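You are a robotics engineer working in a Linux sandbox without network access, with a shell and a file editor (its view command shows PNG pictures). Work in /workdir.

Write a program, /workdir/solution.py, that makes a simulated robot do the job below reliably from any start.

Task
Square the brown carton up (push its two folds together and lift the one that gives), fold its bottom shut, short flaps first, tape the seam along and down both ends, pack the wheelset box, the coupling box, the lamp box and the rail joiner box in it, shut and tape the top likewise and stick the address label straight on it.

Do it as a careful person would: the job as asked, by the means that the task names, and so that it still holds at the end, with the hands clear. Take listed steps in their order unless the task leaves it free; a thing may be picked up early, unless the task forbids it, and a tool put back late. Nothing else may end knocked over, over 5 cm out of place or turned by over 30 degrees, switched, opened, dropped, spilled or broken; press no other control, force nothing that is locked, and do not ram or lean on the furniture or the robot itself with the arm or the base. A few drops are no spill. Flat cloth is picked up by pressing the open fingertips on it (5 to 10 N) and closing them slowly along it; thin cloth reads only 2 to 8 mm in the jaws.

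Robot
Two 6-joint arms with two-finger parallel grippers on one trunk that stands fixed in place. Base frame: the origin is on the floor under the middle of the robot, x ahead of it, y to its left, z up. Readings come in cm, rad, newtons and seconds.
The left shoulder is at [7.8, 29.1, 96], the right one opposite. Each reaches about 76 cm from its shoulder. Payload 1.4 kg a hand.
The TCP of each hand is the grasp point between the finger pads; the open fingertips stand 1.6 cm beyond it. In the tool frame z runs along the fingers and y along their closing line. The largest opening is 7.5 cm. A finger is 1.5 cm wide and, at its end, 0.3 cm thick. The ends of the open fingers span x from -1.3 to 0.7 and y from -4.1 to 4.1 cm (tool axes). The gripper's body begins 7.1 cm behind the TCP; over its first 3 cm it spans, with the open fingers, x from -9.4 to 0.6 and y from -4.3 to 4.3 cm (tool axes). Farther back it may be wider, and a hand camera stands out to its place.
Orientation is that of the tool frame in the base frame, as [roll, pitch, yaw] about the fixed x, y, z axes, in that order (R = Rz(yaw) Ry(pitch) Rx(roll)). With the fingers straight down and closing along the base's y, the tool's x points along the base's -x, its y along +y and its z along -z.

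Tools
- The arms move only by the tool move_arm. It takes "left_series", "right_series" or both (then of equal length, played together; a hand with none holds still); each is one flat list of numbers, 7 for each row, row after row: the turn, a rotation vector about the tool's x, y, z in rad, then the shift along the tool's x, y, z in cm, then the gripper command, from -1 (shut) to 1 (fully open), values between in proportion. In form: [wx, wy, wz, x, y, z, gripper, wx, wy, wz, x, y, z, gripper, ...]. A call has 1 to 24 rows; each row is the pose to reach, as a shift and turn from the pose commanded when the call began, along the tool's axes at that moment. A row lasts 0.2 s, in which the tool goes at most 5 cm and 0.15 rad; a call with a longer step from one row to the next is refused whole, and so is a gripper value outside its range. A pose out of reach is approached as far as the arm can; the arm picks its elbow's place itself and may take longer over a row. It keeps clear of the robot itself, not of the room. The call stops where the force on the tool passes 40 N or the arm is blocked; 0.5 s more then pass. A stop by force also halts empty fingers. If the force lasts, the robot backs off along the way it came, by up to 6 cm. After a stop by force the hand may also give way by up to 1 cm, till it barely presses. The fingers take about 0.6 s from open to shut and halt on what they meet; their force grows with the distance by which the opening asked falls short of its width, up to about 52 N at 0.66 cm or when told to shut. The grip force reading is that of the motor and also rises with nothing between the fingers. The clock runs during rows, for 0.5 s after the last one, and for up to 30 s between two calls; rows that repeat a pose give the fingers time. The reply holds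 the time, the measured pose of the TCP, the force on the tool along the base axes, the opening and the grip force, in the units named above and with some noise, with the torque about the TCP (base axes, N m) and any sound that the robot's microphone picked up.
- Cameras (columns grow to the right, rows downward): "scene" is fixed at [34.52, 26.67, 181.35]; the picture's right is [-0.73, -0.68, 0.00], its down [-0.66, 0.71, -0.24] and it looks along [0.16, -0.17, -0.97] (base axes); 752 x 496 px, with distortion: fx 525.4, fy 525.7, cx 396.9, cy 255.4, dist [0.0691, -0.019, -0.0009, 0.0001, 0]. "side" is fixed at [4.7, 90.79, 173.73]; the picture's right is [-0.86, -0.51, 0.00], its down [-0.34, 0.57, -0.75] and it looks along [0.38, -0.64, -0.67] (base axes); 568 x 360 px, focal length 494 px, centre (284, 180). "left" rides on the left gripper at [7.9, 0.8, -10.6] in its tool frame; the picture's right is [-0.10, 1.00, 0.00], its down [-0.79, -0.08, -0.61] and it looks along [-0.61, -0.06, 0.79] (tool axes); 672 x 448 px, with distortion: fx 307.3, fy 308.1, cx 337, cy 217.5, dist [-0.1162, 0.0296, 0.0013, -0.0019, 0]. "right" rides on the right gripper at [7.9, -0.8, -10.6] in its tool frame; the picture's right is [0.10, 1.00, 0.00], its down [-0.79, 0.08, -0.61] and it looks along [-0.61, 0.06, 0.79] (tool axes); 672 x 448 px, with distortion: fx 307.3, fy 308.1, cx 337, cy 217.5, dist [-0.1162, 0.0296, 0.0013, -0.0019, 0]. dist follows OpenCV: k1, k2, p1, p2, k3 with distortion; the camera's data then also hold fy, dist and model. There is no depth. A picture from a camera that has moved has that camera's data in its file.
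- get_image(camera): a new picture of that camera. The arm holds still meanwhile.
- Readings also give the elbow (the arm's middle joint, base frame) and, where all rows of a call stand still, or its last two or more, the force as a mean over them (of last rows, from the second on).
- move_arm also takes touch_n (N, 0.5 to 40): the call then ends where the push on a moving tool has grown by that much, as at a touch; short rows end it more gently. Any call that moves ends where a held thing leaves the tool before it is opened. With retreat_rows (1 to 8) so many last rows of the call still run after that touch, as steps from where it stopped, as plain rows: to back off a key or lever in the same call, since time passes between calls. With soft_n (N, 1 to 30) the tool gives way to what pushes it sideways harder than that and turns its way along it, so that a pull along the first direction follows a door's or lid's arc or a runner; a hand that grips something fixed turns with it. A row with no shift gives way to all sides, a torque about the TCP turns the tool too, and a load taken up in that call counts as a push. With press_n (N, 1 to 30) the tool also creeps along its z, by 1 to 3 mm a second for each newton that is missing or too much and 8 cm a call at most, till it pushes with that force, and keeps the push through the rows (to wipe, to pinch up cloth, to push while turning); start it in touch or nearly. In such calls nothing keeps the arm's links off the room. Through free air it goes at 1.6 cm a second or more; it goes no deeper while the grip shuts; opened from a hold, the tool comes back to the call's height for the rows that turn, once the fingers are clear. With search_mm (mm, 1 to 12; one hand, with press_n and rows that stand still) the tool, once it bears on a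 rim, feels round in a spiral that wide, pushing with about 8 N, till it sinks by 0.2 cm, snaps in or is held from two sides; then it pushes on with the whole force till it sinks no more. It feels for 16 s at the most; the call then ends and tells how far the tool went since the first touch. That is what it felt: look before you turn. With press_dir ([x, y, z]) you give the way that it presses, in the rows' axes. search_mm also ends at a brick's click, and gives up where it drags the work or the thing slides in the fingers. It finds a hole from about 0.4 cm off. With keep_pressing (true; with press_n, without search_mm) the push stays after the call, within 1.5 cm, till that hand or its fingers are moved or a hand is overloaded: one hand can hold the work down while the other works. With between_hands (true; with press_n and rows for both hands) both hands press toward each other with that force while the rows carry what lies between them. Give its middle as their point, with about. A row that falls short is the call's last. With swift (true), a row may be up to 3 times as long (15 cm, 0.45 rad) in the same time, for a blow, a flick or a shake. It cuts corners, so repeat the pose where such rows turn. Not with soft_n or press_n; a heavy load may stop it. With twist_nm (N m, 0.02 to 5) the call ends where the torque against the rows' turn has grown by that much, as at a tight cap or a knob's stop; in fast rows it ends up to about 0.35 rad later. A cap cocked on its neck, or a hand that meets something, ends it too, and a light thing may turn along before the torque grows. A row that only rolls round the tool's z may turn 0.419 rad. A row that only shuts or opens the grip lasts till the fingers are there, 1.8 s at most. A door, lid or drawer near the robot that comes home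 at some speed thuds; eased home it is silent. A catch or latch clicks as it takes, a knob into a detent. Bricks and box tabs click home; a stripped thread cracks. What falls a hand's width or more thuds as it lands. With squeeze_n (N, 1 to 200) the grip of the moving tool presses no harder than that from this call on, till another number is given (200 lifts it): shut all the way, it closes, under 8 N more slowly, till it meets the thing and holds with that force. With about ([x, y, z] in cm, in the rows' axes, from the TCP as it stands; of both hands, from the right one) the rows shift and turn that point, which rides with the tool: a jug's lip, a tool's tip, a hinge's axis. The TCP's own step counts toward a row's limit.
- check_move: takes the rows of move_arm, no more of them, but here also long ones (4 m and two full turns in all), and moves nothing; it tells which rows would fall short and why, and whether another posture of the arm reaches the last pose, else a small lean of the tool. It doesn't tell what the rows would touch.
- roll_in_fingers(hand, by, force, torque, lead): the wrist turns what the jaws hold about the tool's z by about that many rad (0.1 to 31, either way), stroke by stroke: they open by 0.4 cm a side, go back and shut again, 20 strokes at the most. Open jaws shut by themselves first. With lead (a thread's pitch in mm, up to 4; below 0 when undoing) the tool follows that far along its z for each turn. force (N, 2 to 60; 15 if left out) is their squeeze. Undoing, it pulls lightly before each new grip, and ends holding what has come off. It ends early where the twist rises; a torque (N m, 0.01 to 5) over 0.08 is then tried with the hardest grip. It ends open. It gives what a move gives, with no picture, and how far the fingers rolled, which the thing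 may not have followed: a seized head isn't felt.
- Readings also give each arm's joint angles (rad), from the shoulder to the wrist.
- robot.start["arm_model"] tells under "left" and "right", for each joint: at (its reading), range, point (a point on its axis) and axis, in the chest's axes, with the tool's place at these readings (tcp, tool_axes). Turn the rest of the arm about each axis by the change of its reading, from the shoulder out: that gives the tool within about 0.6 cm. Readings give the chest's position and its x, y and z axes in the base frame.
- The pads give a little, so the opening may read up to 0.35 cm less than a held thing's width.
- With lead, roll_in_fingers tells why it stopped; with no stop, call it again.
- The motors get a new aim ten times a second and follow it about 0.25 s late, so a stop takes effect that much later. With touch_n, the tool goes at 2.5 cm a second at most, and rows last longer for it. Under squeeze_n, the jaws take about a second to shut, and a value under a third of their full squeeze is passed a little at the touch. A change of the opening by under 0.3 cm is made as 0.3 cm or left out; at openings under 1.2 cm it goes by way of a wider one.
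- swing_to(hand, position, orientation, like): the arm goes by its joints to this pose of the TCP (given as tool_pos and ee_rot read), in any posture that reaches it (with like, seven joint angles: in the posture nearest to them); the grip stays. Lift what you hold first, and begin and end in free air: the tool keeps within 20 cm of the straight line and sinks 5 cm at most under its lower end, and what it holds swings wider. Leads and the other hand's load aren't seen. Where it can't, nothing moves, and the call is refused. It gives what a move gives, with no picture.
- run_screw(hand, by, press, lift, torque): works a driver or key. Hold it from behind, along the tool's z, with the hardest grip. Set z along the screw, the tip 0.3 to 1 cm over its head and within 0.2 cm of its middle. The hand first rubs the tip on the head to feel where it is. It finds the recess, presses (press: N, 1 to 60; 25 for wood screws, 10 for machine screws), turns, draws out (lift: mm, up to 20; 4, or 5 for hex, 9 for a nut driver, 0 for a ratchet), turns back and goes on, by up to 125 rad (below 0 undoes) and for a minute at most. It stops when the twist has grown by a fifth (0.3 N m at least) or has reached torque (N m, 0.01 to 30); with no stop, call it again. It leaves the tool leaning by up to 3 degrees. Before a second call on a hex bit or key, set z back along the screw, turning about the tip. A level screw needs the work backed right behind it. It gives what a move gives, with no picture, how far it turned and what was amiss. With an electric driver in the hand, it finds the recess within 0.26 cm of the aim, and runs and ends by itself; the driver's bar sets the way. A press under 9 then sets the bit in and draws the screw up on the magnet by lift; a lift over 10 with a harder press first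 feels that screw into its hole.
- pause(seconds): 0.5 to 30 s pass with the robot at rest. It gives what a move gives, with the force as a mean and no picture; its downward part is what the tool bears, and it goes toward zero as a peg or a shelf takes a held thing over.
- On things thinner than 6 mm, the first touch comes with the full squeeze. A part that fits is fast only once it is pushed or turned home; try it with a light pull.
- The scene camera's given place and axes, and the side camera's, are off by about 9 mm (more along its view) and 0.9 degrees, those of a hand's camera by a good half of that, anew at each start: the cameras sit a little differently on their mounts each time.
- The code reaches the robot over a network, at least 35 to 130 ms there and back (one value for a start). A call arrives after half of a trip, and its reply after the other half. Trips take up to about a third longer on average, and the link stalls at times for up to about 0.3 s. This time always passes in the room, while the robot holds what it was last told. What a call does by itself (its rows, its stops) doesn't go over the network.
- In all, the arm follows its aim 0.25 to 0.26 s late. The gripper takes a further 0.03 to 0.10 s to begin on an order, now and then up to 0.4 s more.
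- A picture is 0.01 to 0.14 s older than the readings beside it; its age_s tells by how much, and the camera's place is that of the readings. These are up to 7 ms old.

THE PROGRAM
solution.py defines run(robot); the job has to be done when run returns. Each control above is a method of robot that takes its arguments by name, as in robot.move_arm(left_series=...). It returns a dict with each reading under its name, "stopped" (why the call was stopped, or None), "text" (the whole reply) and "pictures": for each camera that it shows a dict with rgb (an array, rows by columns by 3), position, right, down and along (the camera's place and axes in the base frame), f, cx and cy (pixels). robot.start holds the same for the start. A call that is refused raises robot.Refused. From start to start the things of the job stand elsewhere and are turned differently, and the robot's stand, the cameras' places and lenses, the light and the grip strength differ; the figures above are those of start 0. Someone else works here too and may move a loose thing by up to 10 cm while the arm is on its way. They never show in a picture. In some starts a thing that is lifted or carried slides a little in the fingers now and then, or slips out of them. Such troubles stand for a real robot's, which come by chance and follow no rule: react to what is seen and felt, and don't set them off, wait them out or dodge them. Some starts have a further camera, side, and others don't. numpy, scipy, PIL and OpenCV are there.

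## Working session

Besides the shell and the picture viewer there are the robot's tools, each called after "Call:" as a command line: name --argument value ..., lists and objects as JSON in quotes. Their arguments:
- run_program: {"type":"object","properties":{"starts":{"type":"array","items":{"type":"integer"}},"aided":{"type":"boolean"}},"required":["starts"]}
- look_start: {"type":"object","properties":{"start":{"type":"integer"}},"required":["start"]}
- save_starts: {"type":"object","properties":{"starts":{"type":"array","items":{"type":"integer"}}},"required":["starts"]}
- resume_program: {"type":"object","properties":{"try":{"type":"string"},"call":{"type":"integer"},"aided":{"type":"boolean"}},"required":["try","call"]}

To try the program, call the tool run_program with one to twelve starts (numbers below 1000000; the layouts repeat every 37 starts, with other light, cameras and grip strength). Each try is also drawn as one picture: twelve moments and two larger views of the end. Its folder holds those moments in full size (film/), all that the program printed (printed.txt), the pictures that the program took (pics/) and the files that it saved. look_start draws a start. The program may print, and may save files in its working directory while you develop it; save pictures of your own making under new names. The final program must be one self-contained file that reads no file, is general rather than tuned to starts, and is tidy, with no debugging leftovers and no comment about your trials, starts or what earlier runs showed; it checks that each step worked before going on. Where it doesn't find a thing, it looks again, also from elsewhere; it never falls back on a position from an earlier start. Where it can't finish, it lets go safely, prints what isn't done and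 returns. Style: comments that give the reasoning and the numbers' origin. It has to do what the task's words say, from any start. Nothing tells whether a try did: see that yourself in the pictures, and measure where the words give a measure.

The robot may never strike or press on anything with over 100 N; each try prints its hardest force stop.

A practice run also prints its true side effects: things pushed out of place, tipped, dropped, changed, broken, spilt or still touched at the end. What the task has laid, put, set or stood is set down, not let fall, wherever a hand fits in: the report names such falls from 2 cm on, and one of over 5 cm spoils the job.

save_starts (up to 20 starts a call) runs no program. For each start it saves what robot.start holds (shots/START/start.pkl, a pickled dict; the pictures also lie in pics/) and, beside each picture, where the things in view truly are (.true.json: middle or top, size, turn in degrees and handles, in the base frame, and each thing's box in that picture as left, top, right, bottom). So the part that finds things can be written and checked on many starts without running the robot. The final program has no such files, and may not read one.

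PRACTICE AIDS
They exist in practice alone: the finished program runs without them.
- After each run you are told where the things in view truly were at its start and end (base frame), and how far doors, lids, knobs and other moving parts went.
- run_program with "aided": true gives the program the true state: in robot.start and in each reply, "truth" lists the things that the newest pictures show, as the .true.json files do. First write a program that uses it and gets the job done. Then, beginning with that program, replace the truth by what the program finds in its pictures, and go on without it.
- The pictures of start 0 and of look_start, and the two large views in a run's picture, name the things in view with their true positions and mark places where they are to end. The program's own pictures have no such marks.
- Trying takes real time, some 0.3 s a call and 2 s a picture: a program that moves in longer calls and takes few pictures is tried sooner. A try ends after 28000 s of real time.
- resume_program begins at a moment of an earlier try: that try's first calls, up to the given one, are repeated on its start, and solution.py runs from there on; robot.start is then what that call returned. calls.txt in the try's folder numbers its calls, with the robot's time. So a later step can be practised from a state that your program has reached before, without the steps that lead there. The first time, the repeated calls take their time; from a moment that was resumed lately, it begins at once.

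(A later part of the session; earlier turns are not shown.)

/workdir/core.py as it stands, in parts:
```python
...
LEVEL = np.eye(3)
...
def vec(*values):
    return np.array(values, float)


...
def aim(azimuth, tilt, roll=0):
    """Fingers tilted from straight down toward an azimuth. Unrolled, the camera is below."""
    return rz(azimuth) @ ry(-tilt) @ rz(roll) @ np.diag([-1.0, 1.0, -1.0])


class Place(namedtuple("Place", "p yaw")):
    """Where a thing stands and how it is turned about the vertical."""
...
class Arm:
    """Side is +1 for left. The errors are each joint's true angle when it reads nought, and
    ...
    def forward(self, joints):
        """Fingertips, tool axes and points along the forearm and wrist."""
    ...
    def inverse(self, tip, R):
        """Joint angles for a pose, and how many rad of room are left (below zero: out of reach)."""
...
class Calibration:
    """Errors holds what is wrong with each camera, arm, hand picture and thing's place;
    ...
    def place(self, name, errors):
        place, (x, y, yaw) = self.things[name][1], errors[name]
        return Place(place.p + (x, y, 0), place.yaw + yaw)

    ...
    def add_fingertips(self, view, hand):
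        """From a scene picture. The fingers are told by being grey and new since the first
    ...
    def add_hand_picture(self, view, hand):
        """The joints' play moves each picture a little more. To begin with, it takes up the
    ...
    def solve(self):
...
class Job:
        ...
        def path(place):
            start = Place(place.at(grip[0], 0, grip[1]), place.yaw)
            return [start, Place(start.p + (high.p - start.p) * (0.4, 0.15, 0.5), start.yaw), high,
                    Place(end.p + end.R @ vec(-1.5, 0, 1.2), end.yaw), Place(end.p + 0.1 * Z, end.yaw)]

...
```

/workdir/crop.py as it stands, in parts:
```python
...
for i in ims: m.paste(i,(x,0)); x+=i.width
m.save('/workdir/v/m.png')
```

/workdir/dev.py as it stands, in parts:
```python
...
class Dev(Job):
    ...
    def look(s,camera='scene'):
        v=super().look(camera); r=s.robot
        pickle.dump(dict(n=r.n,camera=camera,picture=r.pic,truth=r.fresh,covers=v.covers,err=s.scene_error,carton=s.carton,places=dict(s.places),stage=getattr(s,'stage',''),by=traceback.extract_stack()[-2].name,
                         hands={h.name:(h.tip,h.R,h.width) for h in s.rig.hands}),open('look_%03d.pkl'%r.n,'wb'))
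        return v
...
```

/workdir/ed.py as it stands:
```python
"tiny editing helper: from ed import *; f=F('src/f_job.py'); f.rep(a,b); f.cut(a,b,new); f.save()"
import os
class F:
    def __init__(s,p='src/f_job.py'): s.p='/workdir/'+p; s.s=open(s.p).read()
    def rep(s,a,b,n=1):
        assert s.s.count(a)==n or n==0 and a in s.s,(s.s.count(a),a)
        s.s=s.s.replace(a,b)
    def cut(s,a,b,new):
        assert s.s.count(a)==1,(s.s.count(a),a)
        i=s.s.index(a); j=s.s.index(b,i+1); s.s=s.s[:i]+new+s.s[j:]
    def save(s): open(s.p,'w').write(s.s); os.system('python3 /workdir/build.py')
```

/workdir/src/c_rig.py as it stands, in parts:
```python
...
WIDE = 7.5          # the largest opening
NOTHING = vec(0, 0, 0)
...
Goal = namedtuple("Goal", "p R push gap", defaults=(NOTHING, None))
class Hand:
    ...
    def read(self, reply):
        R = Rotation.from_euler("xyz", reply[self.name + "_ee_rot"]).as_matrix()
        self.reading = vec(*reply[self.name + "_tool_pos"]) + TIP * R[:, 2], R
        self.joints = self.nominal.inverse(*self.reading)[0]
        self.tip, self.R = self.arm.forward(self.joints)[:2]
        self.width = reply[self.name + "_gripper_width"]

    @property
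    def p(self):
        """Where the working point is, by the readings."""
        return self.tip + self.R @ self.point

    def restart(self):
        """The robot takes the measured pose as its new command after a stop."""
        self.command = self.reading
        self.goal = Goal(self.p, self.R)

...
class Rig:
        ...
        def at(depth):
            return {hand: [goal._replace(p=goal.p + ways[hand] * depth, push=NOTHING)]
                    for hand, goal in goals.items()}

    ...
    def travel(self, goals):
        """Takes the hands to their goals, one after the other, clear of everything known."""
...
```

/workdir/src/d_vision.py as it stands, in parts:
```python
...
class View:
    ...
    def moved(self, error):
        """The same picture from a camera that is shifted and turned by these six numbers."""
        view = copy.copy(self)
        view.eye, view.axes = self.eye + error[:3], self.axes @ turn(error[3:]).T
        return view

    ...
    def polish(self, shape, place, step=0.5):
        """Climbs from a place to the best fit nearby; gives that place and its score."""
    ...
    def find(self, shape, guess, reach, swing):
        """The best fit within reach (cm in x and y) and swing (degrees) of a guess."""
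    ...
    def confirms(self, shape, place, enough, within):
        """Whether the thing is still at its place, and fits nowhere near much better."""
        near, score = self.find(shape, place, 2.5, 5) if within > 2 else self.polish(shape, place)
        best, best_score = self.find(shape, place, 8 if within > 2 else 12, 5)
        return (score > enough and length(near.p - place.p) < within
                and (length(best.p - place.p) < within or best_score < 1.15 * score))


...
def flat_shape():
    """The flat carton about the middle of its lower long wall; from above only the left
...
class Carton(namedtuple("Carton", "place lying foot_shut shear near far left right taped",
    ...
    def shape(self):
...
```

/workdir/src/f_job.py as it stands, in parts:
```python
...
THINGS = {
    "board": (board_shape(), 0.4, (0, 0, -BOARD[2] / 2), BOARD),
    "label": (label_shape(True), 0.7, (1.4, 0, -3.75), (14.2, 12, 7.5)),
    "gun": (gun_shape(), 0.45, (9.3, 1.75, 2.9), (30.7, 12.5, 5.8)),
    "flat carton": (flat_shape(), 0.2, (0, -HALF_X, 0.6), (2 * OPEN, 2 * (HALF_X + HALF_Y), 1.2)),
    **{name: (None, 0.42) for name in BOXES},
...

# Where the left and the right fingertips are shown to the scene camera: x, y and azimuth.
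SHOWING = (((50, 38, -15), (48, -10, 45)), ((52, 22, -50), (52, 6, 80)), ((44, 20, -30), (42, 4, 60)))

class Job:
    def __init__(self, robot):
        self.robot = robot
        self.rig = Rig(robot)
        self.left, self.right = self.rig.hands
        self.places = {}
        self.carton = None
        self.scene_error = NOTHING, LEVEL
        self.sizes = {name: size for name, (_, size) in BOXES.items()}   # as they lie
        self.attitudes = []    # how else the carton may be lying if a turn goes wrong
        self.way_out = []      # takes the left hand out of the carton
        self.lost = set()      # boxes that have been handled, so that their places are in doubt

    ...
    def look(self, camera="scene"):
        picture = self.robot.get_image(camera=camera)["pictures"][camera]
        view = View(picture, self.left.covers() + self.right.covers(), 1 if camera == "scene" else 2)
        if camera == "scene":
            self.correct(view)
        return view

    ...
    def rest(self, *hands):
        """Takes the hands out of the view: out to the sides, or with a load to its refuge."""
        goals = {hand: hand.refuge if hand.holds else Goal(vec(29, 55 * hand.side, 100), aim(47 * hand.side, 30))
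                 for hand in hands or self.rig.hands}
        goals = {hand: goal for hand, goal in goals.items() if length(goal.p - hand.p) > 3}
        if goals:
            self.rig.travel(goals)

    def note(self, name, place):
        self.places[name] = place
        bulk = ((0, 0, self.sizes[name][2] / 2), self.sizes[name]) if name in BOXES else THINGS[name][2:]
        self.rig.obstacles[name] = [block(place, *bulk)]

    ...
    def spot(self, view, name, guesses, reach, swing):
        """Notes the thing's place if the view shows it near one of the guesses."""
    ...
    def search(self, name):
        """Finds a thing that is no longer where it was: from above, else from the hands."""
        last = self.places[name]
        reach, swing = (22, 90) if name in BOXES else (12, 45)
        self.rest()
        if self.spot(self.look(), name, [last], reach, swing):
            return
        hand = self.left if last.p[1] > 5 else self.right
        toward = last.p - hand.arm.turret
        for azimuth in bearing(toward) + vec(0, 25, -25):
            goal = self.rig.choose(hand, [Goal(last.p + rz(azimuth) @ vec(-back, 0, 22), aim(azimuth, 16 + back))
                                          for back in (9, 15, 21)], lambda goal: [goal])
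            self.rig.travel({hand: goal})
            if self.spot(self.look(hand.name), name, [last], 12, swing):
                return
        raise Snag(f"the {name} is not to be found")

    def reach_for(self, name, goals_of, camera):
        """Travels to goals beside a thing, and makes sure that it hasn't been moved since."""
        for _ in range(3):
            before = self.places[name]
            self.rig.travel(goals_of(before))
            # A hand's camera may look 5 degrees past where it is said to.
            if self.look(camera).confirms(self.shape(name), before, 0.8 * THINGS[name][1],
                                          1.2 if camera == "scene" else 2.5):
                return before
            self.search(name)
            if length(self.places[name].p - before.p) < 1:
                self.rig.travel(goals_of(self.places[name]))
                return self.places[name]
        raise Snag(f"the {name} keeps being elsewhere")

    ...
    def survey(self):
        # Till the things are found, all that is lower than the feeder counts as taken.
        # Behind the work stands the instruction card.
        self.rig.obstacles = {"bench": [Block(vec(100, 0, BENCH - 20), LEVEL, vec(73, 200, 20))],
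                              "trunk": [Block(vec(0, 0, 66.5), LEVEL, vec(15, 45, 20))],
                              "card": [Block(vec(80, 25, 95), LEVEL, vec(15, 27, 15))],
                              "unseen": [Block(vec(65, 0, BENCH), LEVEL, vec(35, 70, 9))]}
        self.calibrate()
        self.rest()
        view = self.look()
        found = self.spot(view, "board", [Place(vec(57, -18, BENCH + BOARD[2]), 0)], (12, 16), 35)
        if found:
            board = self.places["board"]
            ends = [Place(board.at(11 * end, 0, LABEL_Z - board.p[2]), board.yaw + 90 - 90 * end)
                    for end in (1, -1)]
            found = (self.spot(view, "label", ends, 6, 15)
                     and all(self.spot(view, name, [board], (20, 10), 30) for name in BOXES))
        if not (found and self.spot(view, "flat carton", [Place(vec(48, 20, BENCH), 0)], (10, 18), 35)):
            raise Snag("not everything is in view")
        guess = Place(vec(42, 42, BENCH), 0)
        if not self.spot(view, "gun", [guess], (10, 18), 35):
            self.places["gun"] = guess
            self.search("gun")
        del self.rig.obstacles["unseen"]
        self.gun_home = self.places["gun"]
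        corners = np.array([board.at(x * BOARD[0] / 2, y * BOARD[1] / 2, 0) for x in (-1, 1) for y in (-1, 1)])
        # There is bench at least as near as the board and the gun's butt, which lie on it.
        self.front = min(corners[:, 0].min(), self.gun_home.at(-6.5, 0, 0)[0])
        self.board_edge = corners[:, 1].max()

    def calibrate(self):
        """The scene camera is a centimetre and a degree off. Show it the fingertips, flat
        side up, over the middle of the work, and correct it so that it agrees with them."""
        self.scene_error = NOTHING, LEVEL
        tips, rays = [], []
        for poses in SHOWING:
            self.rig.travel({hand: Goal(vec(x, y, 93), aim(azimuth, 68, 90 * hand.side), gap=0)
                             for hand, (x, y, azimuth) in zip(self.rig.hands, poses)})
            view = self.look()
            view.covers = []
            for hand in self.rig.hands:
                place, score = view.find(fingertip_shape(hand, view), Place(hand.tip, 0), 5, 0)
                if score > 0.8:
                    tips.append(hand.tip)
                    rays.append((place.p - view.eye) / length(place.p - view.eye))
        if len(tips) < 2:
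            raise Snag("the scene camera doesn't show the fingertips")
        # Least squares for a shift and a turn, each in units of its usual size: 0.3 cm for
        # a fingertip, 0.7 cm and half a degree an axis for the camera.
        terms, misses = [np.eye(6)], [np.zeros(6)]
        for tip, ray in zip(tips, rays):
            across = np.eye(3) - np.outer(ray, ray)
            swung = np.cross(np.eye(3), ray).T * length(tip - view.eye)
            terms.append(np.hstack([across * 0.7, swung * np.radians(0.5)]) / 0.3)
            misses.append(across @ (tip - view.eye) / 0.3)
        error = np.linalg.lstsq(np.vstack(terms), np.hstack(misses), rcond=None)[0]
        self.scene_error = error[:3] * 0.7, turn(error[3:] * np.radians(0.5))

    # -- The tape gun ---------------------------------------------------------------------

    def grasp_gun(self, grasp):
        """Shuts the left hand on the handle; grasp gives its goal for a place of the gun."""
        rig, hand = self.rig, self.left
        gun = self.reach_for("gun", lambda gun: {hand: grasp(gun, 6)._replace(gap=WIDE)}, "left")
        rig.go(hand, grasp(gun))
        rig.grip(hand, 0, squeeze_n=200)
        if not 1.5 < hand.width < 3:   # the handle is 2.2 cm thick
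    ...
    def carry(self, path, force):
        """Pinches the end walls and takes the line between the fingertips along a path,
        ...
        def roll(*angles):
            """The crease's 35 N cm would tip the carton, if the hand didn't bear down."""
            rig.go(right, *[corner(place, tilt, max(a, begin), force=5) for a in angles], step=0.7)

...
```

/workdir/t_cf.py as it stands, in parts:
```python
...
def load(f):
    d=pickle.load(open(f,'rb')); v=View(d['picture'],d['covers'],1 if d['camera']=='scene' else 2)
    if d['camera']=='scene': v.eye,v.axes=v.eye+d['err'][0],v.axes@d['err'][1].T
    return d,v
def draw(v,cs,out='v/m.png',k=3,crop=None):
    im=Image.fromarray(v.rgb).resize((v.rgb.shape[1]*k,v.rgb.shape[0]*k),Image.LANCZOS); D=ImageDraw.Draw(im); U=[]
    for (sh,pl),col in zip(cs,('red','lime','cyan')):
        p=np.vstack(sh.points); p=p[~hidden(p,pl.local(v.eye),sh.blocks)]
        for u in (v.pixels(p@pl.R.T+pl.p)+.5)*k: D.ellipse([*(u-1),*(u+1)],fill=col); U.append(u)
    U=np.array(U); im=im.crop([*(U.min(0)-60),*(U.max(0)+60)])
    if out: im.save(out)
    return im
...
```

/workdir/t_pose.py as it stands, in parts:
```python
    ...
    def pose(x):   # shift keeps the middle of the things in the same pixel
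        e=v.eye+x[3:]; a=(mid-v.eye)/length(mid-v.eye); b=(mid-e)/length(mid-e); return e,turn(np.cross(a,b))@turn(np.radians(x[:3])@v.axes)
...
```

```bash
cd /workdir; cat t_ba2.py; cat x4.py; cat t_cf.py
```

```text
import sys,pickle,time; from t_ba import *; from t_gt import gt
from scipy.optimize import least_squares
def truth_arm(run,nm,side):
    G=gt(run,nm); Q=np.array([g[1] for g in G]); P=np.array([g[2] for g in G])
    def model(x): t,R,_=Arm(side,np.r_[np.radians(x[:6]),0,0,0]).forward(Q); return t+R@vec(x[6],0,x[7])+x[8:]-P
    x=least_squares(lambda x:np.r_[model(x).ravel()/.1,x[:6]/3,x[8:]/.3],np.zeros(11),loss='soft_l1').x
    return x,Q
def setup(run):
    D,_=pickle.load(open(f'runs/{run}/poses.pkl','rb')); v=View(D[0]['pics']['scene'],D[0]['covers']); T={}; th={}; true={}
    for d in D: T.update(d['truth'])
    for k,t in T.items():
        c=vec(*t['centre']) if 'centre' in t else None
        if k in BOXES: sh,pl=box_shape(k,BOXES[k][1]),Place(c-Z*BOXES[k][1][2]/2,t['yaw'])
        elif k=='address label': sh,pl=label_shape(True),Place(c,t['yaw']+90)
        elif k=='brown carton': sh,pl=flat_shape(),Place(c*(1,1,0)+80*Z,t['yaw']+90)
        elif k=='red tape gun': sh,pl=gun_shape(),Place(vec(*t['handles'][0][:2],80),t['yaw'])
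        elif k=='spares board': sh,pl=board_shape(),Place(c+.7*Z,t['yaw']+90)
        else: continue
        true[k]=pl; th[k]=sh,v.find(sh,pl,3,0)[0]
    return D,v,th,true
def report(C,GT,true,label):
    E=C.errors; TE=np.array([(C.place(k,E).p-true[k].p) for k in true]); out=label+' things %s sd %s'%(TE.mean(0)[:2],TE.std(0)[:2])
    for nm,side in(('left',1),('right',-1)):
        if nm not in GT: out+=' dq%s'%np.degrees(E[nm][:6]); continue
        x,Q=GT[nm]; t0,R0,_=Arm(side,np.r_[np.radians(x[:6]),0,0,0]).forward(Q); t,R,_=Arm(side,E[nm]).forward(Q); e=t-t0-x[8:]-TE.mean(0); r=np.degrees(length(rotvec(R@np.swapaxes(R0,1,2))))
        out+='\n    %s dq-err%s tip mean %s rms %.2f max %.2f rot %.1f'%(nm[0],np.degrees(E[nm][:6])-x[:6],e.mean(0),np.sqrt((length(e)**2).mean()),length(e).max(),r.mean())
    print(out,flush=True)
def calib(D,v,th,ks,tips):
    hands=H('left',1),H('right',-1); C=Calibration(hands,th,v)
    def at(h,d): h.tip,h.R,h.width=d['hands'][h.name]; h.joints=d['joints'][h.name]; return h
    for d in D[1:]:
        if tips and 'scene' in d['pics']:
            for h in hands: C.add_fingertips(View(d['pics']['scene']),at(h,d))
    C.solve()
    for d in D[1:]:
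        for h in hands:
            if d['k'] in ks: C.add_hand_picture(View(d['pics'][h.name],d['covers'],2),at(h,d))
    if ks: C.solve()
    return C
if __name__=='__main__':
  for run in sys.argv[1:]:
    D,v,th,true=setup(run); GT={nm:truth_arm(run,nm,side) for nm,side in(('left',1),('right',-1)) if run!='079_start7'}
    print(run)
    for ks,tips in(((0,1,2),1),((0,1,2,7),1),((3,4,5,6),1)):
        t0=time.time(); C=calib(D,v,th,ks,tips); report(C,GT,true,f'{ks} tips {len(C.tips)} miss {np.abs(C.tip_misses(C.errors)).max():.1f} {time.time()-t0:.0f}s play %s'%np.array([np.abs(C.errors[k]/C.scales[k]).max() for k in C.errors if isinstance(k,int)]).round().astype(int))
"ground truth of the arms: pictures at poses, then the same poses with a box in each hand"
from dev import *
import t_ba
OBST={"bench": [Block(vec(100, 0, BENCH - 20), LEVEL, vec(73, 200, 20))],"trunk": [Block(vec(0, 0, 66.5), LEVEL, vec(15, 45, 20))],
      "card": [Block(vec(80, 25, 95), LEVEL, vec(15, 27, 15))],"unseen": [Block(vec(65, 0, BENCH), LEVEL, vec(35, 70, 9))]}
def poses(rig):
    rng=np.random.default_rng(2); out=[]
    def ok(h,g):
        q,m=h.joints_for(g); mid,rad=h.bulk(q,7.5)
        return m>.12 and (distances(mid,rig.blocks())-rad[:,None]).min()>2.5 and mid[:,0][:-8].min()>20
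    def apart(gs):
        (a,ra),(b,rb)=[h.bulk(h.joints_for(g)[0],7.5) for h,g in gs.items()]
        return (length(a[:,None]-b)-ra[:,None]-rb).min()>6
    for roll in(0,100,-100,0,50,-50,140,-140):   # looking
        while True:
            gs={}
            for h in rig.hands:
                for _ in range(5000):
                    az,tilt=-h.side*rng.uniform(-25,50),rng.uniform(8,40); R=aim(az,tilt,roll*h.side); d=R@vec(-.4,0,.92)
                    at=vec(rng.uniform(44,54),rng.uniform(18,32) if h.side>0 else rng.uniform(-14,-2),80); eye=at-d*rng.uniform(27,36)
                    g=Goal(eye-R@vec(7.9,0,-12.2),R,gap=WIDE)
                    if d[2]<-.75 and ok(h,g): break
                else: raise Exception('none')
                gs[h]=g
            if apart(gs): break
        out.append(gs)
    for ps in SHOWING: out.append({h:Goal(vec(x,y,93),aim(az,68,90*h.side),gap=0) for h,(x,y,az) in zip(rig.hands,ps)})
    while len(out)<32:
        gs={}
        for h in rig.hands:
            while True:
                g=Goal(vec(rng.uniform(36,56),rng.uniform(12,50) if h.side>0 else rng.uniform(-28,12),rng.uniform(92,106)),aim(-h.side*rng.uniform(-30,95),rng.uniform(0,88),rng.uniform(-180,180)),gap=0)
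                if ok(h,g): break
            gs[h]=g
        if apart(gs): out.append(gs)
    return out
def run(robot):
    tap=Tap(robot); job=Job(tap); rig=job.rig; rig.obstacles=dict(OBST); data=[]; held=[]
    def snap(cams,k,to):
        d={k:tap.last[k] for k in tap.last if k.startswith(('left_','right_'))}; d['pics']={}; d['hands']={h.name:(h.tip,h.R,h.width) for h in rig.hands}; d['covers']=job.left.covers()+job.right.covers(); d['k']=k
        d['joints']={h.name:h.joints for h in rig.hands}
        for c in cams: d['pics'][c]=tap.get_image(camera=c)['pictures'][c]
        d['truth']=dict(tap.fresh); to.append(d); pickle.dump((data,held),open('poses.pkl','wb'))
    P=poses(rig); job.rest(); snap(('scene',),-1,data); T=dict(tap.T)
    for k,gs in enumerate(P[:11]):
        try: rig.travel(gs)
        except Snag as e: print(k,e); continue
        snap(('left','right') if k<8 else ('scene','left','right'),k,data)
    job.rest(); job.look(); T=tap.T; L,Rh=rig.hands
    del rig.obstacles['unseen']
    pl=lambda n:Place(vec(*tap.T[n]['centre'])-Z*BOXES[n][1][2]/2,fold_angle(tap.T[n]['yaw']-20,180)+20)
    for n in BOXES: job.note(n,pl(n))
    job.note('label',Place(vec(*T['address label']['centre']),T['address label']['yaw']+90))
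    names=sorted(BOXES,key=lambda n:length(pl(n).p-vec(35,-25,81)))[:2]
    def grab(h,n,R):
        top=pl(n).p+Z*BOXES[n][1][2]
        rig.travel({h:Goal(top+5*Z,R,gap=0)}); dz=rig.feel({h:Goal(top,R,-3*Z,0)},before=2.2,beyond=2.5); print(h.name,'z err %.2f'%dz)
        rig.go(h,Goal(top+(3-dz)*Z,R,gap=0),Goal(top+(3-dz)*Z,R,gap=WIDE)); job.look(); g=pl(n).p+Z*(BOXES[n][1][2]-1.7-dz); rig.go(h,Goal(g,R)); rig.grip(h,0,squeeze_n=30); print(n,h.width); rig.obstacles.pop(n,0); rig.shift(h,10*Z); return g
    g=grab(Rh,names[0],aim(pl(names[0]).yaw,28)); fl=vec(*T['brown carton']['centre']); spot=vec(fl[0]-5,8,g[2]-.1)
    rig.travel({Rh:Goal(spot+5*Z,aim(20,28))}); rig.feel({Rh:Goal(spot,aim(20,28),-2*Z)},before=2,beyond=3); rig.grip(Rh,WIDE); rig.shift(Rh,7*Z); job.rest(); job.look()
    grab(L,names[0],aim(fold_angle(pl(names[0]).yaw,180)-0,12)); job.rest(L); job.look(); grab(Rh,names[1],aim(pl(names[1]).yaw,28))
    rig.obstacles['unseen']=OBST['unseen']; rig.travel({h:g._replace(gap=0) for h,g in P[8].items()}); snap(('scene',),-2,held); held[0]['names']=names
    for k,gs in enumerate(P):
        try: rig.travel({h:g._replace(gap=0) for h,g in gs.items()})
        except Snag as e: print(k,e); continue
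        snap((),k,held)
        if not all(n in tap.fresh for n in names): print('unlisted',k)
"carton fits on saved looks: t_cf.py glob..."
import sys,glob,pickle; from dev import *
from PIL import Image,ImageDraw
def load(f):
    d=pickle.load(open(f,'rb')); v=View(d['picture'],d['covers'],1 if d['camera']=='scene' else 2)
    if d['camera']=='scene': v.eye,v.axes=v.eye+d['err'][0],v.axes@d['err'][1].T
    return d,v
def draw(v,cs,out='v/m.png',k=3,crop=None):
    im=Image.fromarray(v.rgb).resize((v.rgb.shape[1]*k,v.rgb.shape[0]*k),Image.LANCZOS); D=ImageDraw.Draw(im); U=[]
    for (sh,pl),col in zip(cs,('red','lime','cyan')):
        p=np.vstack(sh.points); p=p[~hidden(p,pl.local(v.eye),sh.blocks)]
        for u in (v.pixels(p@pl.R.T+pl.p)+.5)*k: D.ellipse([*(u-1),*(u+1)],fill=col); U.append(u)
    U=np.array(U); im=im.crop([*(U.min(0)-60),*(U.max(0)+60)])
    if out: im.save(out)
    return im
if __name__=='__main__':
  d,v=load('runs/073_start31/look_215.pkl'); c=d['carton']; t=true_carton(d['truth'],c)[0]
  for taped in (False,True):
    c=c._replace(taped=taped); f,s=c.fit(v,(),3,10); print(taped,brief(f),s,v.polish(c.shape(),t.place))
  draw(v,[(c.shape(),f.place),(c.shape(),t.place)])
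```

View /workdir/start0/pics/000_scene.png

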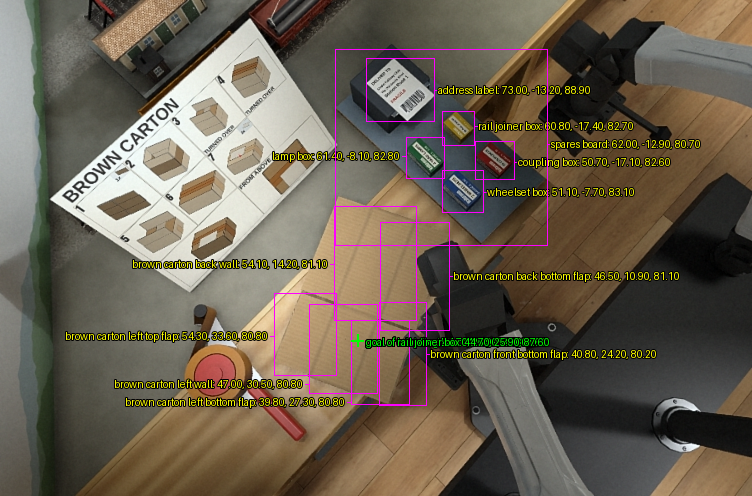

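```bash
cd /workdir && cat > /tmp/e.py <<'EOF'
from ed import *
f=F('src/c_rig.py')
f.rep('''        self.joints = self.nominal.inverse(*self.reading)[0]
        self.tip, self.R = self.arm.forward(self.joints)[:2]
        self.width = reply[self.name + "_gripper_width"]
''','''        self.joints = self.nominal.inverse(*self.reading)[0]
        self.tip, self.R = self.arm.forward(self.joints)[:2]
        self.width = reply[self.name + "_gripper_width"]

    def correct(self, errors):
        self.arm = Arm(self.side, errors)
        self.tip, self.R = self.arm.forward(self.joints)[:2]
        self.goal = Goal(self.p, self.R)
''')
f.save()
f=F('src/f_job.py')
f.cut('# Where the left and the right fingertips are shown','class Job','''# For calibrating, left hand and right. The fingertips are shown to the scene camera flat
# side up, over the middle of the work: x, y and azimuth. The hands' cameras look down on
# the things with their wrists rolled all ways: x, y, z, azimuth, tilt and roll.
SHOWING = (((52, 22, -35), (48, -10, 45)), ((52, 18, -50), (50, 2, 80)), ((42, 20, -30), (42, 4, 60)))
LOOKING = (((44, 24, 96, -17, 13, 100), (43, -9, 97, 42, 28, -100)),
           ((42, 18, 95, 5, 18, 0), (36, -15, 96, 30, 14, 0)),
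           ((47, 22, 93, 12, 14, -100), (43, -14, 95, 13, 38, 100)),
           ((51, 25, 95, 18, 14, -140), (45, -4, 94, -23, 30, 140)))


''')
f.rep("        self.scene_error = NOTHING, LEVEL\n        self.sizes","        self.errors = None     # of the cameras and arms, once they are calibrated\n        self.sizes")
f.cut('        if camera == "scene":\n            self.correct(view)','    def rest','''        if self.errors is None:
            return view
        if camera == "scene":
            return view.moved(self.errors[camera])
        hand = self.left if camera == "left" else self.right
        return hand.arm.carry(view, hand.joints, self.errors[camera, "camera"])

''')
f.rep('''            # A hand's camera may look 5 degrees past where it is said to.
            if self.look(camera).confirms(self.shape(name), before, 0.8 * THINGS[name][1],
                                          1.2 if camera == "scene" else 2.5):''','''            if self.look(camera).confirms(self.shape(name), before, 0.8 * THINGS[name][1], 1.2):''')
f.rep('''        self.calibrate()
        self.rest()
''','''        self.rest()
''')
f.rep('''        if not self.spot(view, "gun", [guess], (10, 18), 35):
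            self.places["gun"] = guess
''','''        self.spot(view, "gun", [guess], (10, 18), 35)
        if self.errors is None:
            self.calibrate(view)
        if "gun" not in self.places:
            self.places["gun"] = guess
''')
f.rep("        corners = np.array([board.at(","        board = self.places[\"board\"]\n        corners = np.array([board.at(")
f.cut('    def calibrate(self):','    # -- The tape gun','''    def calibrate(self, scene):
        hands = self.rig.hands
        things = {name: (self.shape(name), place) for name, place in self.places.items()}
        calibration = Calibration(hands, things, scene)
        for poses in SHOWING:
            self.rig.travel({hand: Goal(vec(x, y, 93), aim(azimuth, 68, 90 * hand.side), gap=0)
                             for hand, (x, y, azimuth) in zip(hands, poses)})
            view = self.look()
            view.covers = []
            for hand in hands:
                calibration.add_fingertips(view, hand)
        calibration.solve()
        for poses in LOOKING:
            self.rig.travel({hand: Goal(vec(*pose[:3]), aim(*pose[3:]), gap=WIDE) for hand, pose in zip(hands, poses)})
            for hand in hands:
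                calibration.add_hand_picture(self.look(hand.name), hand)
        calibration.solve()
        self.errors = calibration.errors
        for hand in hands:
            hand.correct(self.errors[hand.name])
        for name in things:
            self.note(name, calibration.place(name, self.errors))

''')
f.save()
f=F('src/d_vision.py')
f.cut('        near, score = self.find(shape, place, 2.5, 5)','        return (score > enough','''        near, score = self.polish(shape, place)
        best, best_score = self.find(shape, place, 12, 5)
''')
f.save()
f=F('dev.py')
f.rep("err=s.scene_error","eye=v.eye,axes=v.axes,errors=s.errors,joints={h.name:h.joints for h in s.rig.hands}")
f.save()
f=F('t_cf.py')
f.rep("""    if d['camera']=='scene': v.eye,v.axes=v.eye+d['err'][0],v.axes@d['err'][1].T""","""    if 'eye' in d: v.eye,v.axes=d['eye'],d['axes']
    elif d['camera']=='scene': v.eye,v.axes=v.eye+d['err'][0],v.axes@d['err'][1].T""")
f.save()
EOF
python3 /tmp/e.py; ls runs/077_start20 | head -50; grep -n "flat carton" runs/077_start20/printed.txt | head -20
```

```text
calls.txt
film
film.png
look_003.pkl
look_006.pkl
look_009.pkl
look_012.pkl
look_015.pkl
look_017.pkl
look_027.pkl
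look_031.pkl
look_034.pkl
look_046.pkl
look_049.pkl
look_053.pkl
look_056.pkl
look_067.pkl
look_070.pkl
look_084.pkl
look_087.pkl
look_114.pkl
look_118.pkl
look_124.pkl
look_128.pkl
look_134.pkl
look_137.pkl
look_148.pkl
look_149.pkl
look_152.pkl
look_158.pkl
look_159.pkl
look_160.pkl
pics
printed.txt
solution.py
trace.pkl
8:    flat carton [46.1 12. ] -1 err [ 0.9 -1. ]
13:    flat carton [48.6 18. ] -7 err [ 1. -2.]
14:    flat carton [47.1 15.9] -5 err [ 1.1 -1. ]
15:    flat carton [46.9  3.8] -5 err [ -0.3 -16.2]
16:    flat carton [48.2 18.8] -5 err [ 1.  -1.2]
17:    flat carton [48.2 19.5] -5 err [ 1.1 -1.1]
```

```bash
cd /workdir && cat > t_flat.py <<'EOF'
import sys,glob; from t_cf import *
for f in sorted(glob.glob('runs/077_*/look_*.pkl')):
    d,v=load(f)
    if d['by']!='search' or not d['stage'].startswith('square') or d['camera']!='scene': continue
    g=d['places']['flat carton']; p,s=v.find(flat_shape(),g,12,45); t=d['truth'].get('brown carton')
    print(f,p.p[:2],round(p.yaw),'%.2f'%s,t and t['centre'])
EOF
python3 t_flat.py; python3 - <<'EOF'
import sys; sys.path.insert(0,'/workdir')
from t_cf import *
d,v=load('/workdir/runs/077_start20/look_053.pkl'); print(d['by'],d['places']['flat carton'])
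p,s=v.find(flat_shape(),d['places']['flat carton'],12,45); print(p,s)
draw(v,[(flat_shape(),p)],k=2,out='/workdir/v/m.png')
EOF
```

```text
runs/077_start1/look_028.pkl [47.4 20.4] -5 0.37 [47.5, 20.4, 80.2]
runs/077_start1/look_042.pkl [46.7 18.2] -1 0.38 [46.7, 18.3, 80.2]
runs/077_start1/look_049.pkl [48.1 19.9] -5 0.38 [48.2, 20.0, 80.2]
runs/077_start1/look_062.pkl [48.1 21. ] -4 0.38 [48.2, 21.1, 80.2]
runs/077_start1/look_079.pkl [48.  21.9] -4 0.37 [48.1, 22.1, 80.2]
runs/077_start12/look_028.pkl [49.1 19. ] -5 0.35 [49.2, 18.5, 80.2]
runs/077_start12/look_043.pkl [48.4 17.2] -1 0.35 [48.5, 17.3, 80.2]
runs/077_start12/look_050.pkl [49.2 19.9] -7 0.35 [49.3, 19.4, 80.2]
runs/077_start20/look_031.pkl [48.6 18. ] -7 0.29 [47.6, 20.0, 80.2]
runs/077_start20/look_046.pkl [47.1 15.9] -5 0.29 [46.0, 16.9, 80.2]
runs/077_start20/look_053.pkl [48.1 18. ] -5 0.27 [47.2, 20.0, 80.2]
runs/077_start20/look_067.pkl [46.9  4.1] -4 0.26 [47.2, 20.0, 80.2]
runs/077_start20/look_084.pkl [48.2 19.5] -5 0.29 [47.1, 20.6, 80.2]
runs/077_start5/look_029.pkl [47.5 17.9] -8 0.20 [47.0, 16.5, 80.2]
runs/077_start5/look_041.pkl [41.9 41.4] 2 0.24 [47.1, 17.9, 80.5]
runs/077_start5/look_048.pkl [41.4 52.7] 2 0.28 [47.1, 17.9, 80.5]
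search Place(p=array([48.5, 20. , 80. ]), yaw=-6)
Place(p=array([48.1, 18. , 80. ]), yaw=np.float64(-5.165599362062329)) 0.27282589930268086
```

View /workdir/v/m.png

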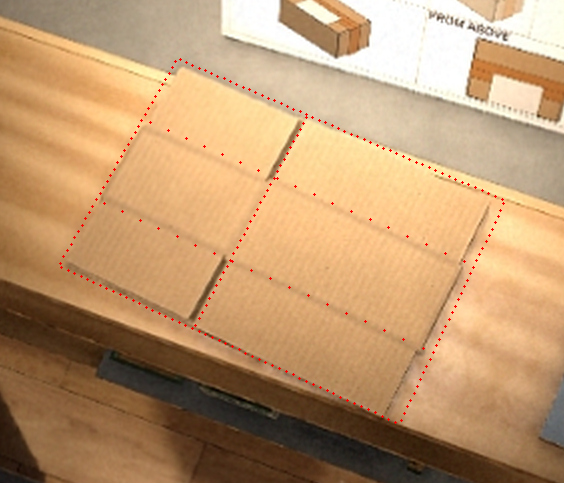

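```bash
cd /workdir && cat util.py | head -40; python3 - <<'EOF'
import json,glob
for n in (0,5,20,1):
    t=json.load(open(glob.glob(f'/workdir/shots/{n}/pics/*scene.true.json')[0]))
    t=t if isinstance(t,list) else t['things']
    for x in t:
        if 'carton' in x['name'] and 'flap' not in x['name']: print(n,{k:v for k,v in x.items() if k not in('box',)})
EOF
```

```text
import numpy as np, cv2, json, glob, pickle
from PIL import Image
def load(s): return pickle.load(open(f'/workdir/shots/{s}/start.pkl','rb'))
def truth(s):
    T={}
    for f in glob.glob(f'/workdir/shots/{s}/pics/*.true.json'):
        for t in json.load(open(f))['things']: T[t['name']]=t
    return T
def loadpic(path):
    p=json.load(open(path.replace('.png','.json')))
    p={k:(np.array(v) if isinstance(v,list) else v) for k,v in p.items()}
    p['rgb']=np.array(Image.open(path).convert('RGB'))
    return p
def project(p,X):
    X=np.asarray(X,float)
    d=X-p['position']
    z=d@p['along']; x=d@p['right']/z; y=d@p['down']/z
    k=p.get('dist')
    if k is not None:
        r2=x*x+y*y; g=1+k[0]*r2+k[1]*r2*r2+k[4]*r2**3
        x,y=x*g+2*k[2]*x*y+k[3]*(r2+2*x*x), y*g+k[2]*(r2+2*y*y)+2*k[3]*x*y
    return np.stack([p['f']*x+p['cx'],p.get('fy',p['f'])*y+p['cy']],-1)
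def ray(p,uv):
    uv=np.asarray(uv,float)
    xd=(uv[...,0]-p['cx'])/p['f']; yd=(uv[...,1]-p['cy'])/p.get('fy',p['f'])
    x,y=xd,yd
    k=p.get('dist')
    if k is not None:
        for _ in range(20):
            r2=x*x+y*y; g=1+k[0]*r2+k[1]*r2*r2+k[4]*r2**3
            x,y=(xd-2*k[2]*x*y-k[3]*(r2+2*x*x))/g,(yd-k[2]*(r2+2*y*y)-2*k[3]*x*y)/g
    return x[...,None]*p['right']+y[...,None]*p['down']+p['along']
def onz(p,uv,z):
    r=ray(p,uv); return p['position']+r*((z-p['position'][2])/r[...,2])[...,None]
def top(p,z,x0=25,x1=90,y0=-45,y1=70,s=10,grid=True):
    xs=x1-np.arange(int((x1-x0)*s))/s; ys=y1-np.arange(int((y1-y0)*s))/s
    X=np.stack(list(np.meshgrid(xs,ys,indexing='ij'))+[np.full((len(xs),len(ys)),z)],-1)
    uv=project(p,X).astype(np.float32)
    im=cv2.remap(p['rgb'],uv[...,0],uv[...,1],cv2.INTER_CUBIC)
    if grid:
0 {'name': 'brown carton', 'centre': [48.3, 27.5, 80.2], 'size': [21.0, 9.1, 0.4], 'yaw': -67.0, 'tilt': 0, 'foot_top_z': [80.0, 80.3]}
0 {'name': 'brown carton inside', 'top': [44.7, 25.9, 87.6], 'size': [19.8, 13.3], 'yaw': -67.0}
0 {'name': 'brown carton left wall', 'centre': [47.0, 30.5, 80.8], 'moves': 'turns', 'axis': [-0.92, -0.4, 0.0], 'pivot': [49.9, 23.8, 80.9], 'now': 2.0, 'shut_open': [90.0, 0.0]}
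0 {'name': 'brown carton back wall', 'centre': [54.1, 14.2, 81.1], 'moves': 'turns', 'axis': [-0.92, -0.4, 0.0], 'pivot': [58.3, 4.6, 80.9], 'now': 178.0, 'shut_open': [90.0, 0.0]}
0 {'name': 'brown carton right wall', 'centre': [55.4, 11.2, 80.4], 'moves': 'turns', 'axis': [-0.92, -0.4, 0.0], 'pivot': [52.5, 17.9, 80.3], 'now': 2.0, 'shut_open': [90.0, 0.0]}
5 {'name': 'brown carton', 'centre': [43.0, 7.3, 80.2], 'size': [21.0, 9.1, 0.4], 'yaw': -93.0, 'tilt': 0, 'foot_top_z': [80.0, 80.3]}
5 {'name': 'brown carton inside', 'top': [39.0, 7.6, 87.6], 'size': [19.8, 13.3], 'yaw': -93.0}
5 {'name': 'brown carton left wall', 'centre': [43.2, 10.6, 80.8], 'moves': 'turns', 'axis': [-1.0, 0.06, 0.0], 'pivot': [42.7, 3.4, 80.9], 'now': 2.0, 'shut_open': [90.0, 0.0]}
5 {'name': 'brown carton back wall', 'centre': [42.1, -7.1, 81.1], 'moves': 'turns', 'axis': [-1.0, 0.06, 0.0], 'pivot': [41.5, -17.6, 80.9], 'now': 178.0, 'shut_open': [90.0, 0.0]}
20 {'name': 'brown carton', 'centre': [45.2, 13.0, 80.2], 'size': [21.0, 9.1, 0.4], 'yaw': -92.0, 'tilt': 0, 'foot_top_z': [80.0, 80.3]}
20 {'name': 'brown carton inside', 'top': [41.2, 13.1, 87.6], 'size': [19.8, 13.3], 'yaw': -92.0}
20 {'name': 'brown carton left wall', 'centre': [45.3, 16.2, 80.8], 'moves': 'turns', 'axis': [-1.0, 0.04, 0.0], 'pivot': [45.0, 9.0, 80.9], 'now': 2.0, 'shut_open': [90.0, 0.0]}
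20 {'name': 'brown carton back wall', 'centre': [44.6, -1.5, 81.1], 'moves': 'turns', 'axis': [-1.0, 0.04, 0.0], 'pivot': [44.3, -12.0, 80.9], 'now': 178.0, 'shut_open': [90.0, 0.0]}
1 {'name': 'brown carton', 'centre': [43.0, 20.5, 80.2], 'size': [21.0, 9.1, 0.4], 'yaw': -90.0, 'tilt': 0, 'foot_top_z': [80.0, 80.3]}
1 {'name': 'brown carton inside', 'top': [39.0, 20.5, 87.6], 'size': [19.8, 13.3], 'yaw': -90.0}
1 {'name': 'brown carton back wall', 'centre': [43.0, 6.0, 81.1], 'moves': 'turns', 'axis': [-1.0, 0.0, 0.0], 'pivot': [43.0, -4.5, 80.9], 'now': 178.0, 'shut_open': [90.0, 0.0]}
1 {'name': 'brown carton right wall', 'centre': [43.0, 2.7, 80.4], 'moves': 'turns', 'axis': [-1.0, 0.0, 0.0], 'pivot': [43.0, 10.0, 80.3], 'now': 2.0, 'shut_open': [90.0, 0.0]}
1 {'name': 'brown carton left wall', 'centre': [43.0, 23.8, 80.8], 'moves': 'turns', 'axis': [-1.0, 0.0, 0.0], 'pivot': [43.0, 16.5, 80.9], 'now': 2.0, 'shut_open': [90.0, 0.0]}
```

```bash
cd /workdir && python3 - <<'EOF'
import sys; sys.path.insert(0,'/workdir')
from t_cf import *
ims=[]
for f in ('077_start1/look_028','077_start12/look_028','077_start5/look_029','077_start5/look_041','077_start20/look_067','077_start20/look_031'):
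    d,v=load('/workdir/runs/%s.pkl'%f); t=d['truth']['brown carton']; pl=Place(vec(*t['centre'][:2],80),t['yaw']+90)
    ims.append(draw(v,[(flat_shape(),pl)],k=2,out=None).resize((520,440)))
m=Image.new('RGB',(1560,880))
for i,im in enumerate(ims): m.paste(im,(520*(i%3),440*(i//3)))
m.save('/workdir/v/m.png')
EOF
```

```text
(no output)
```

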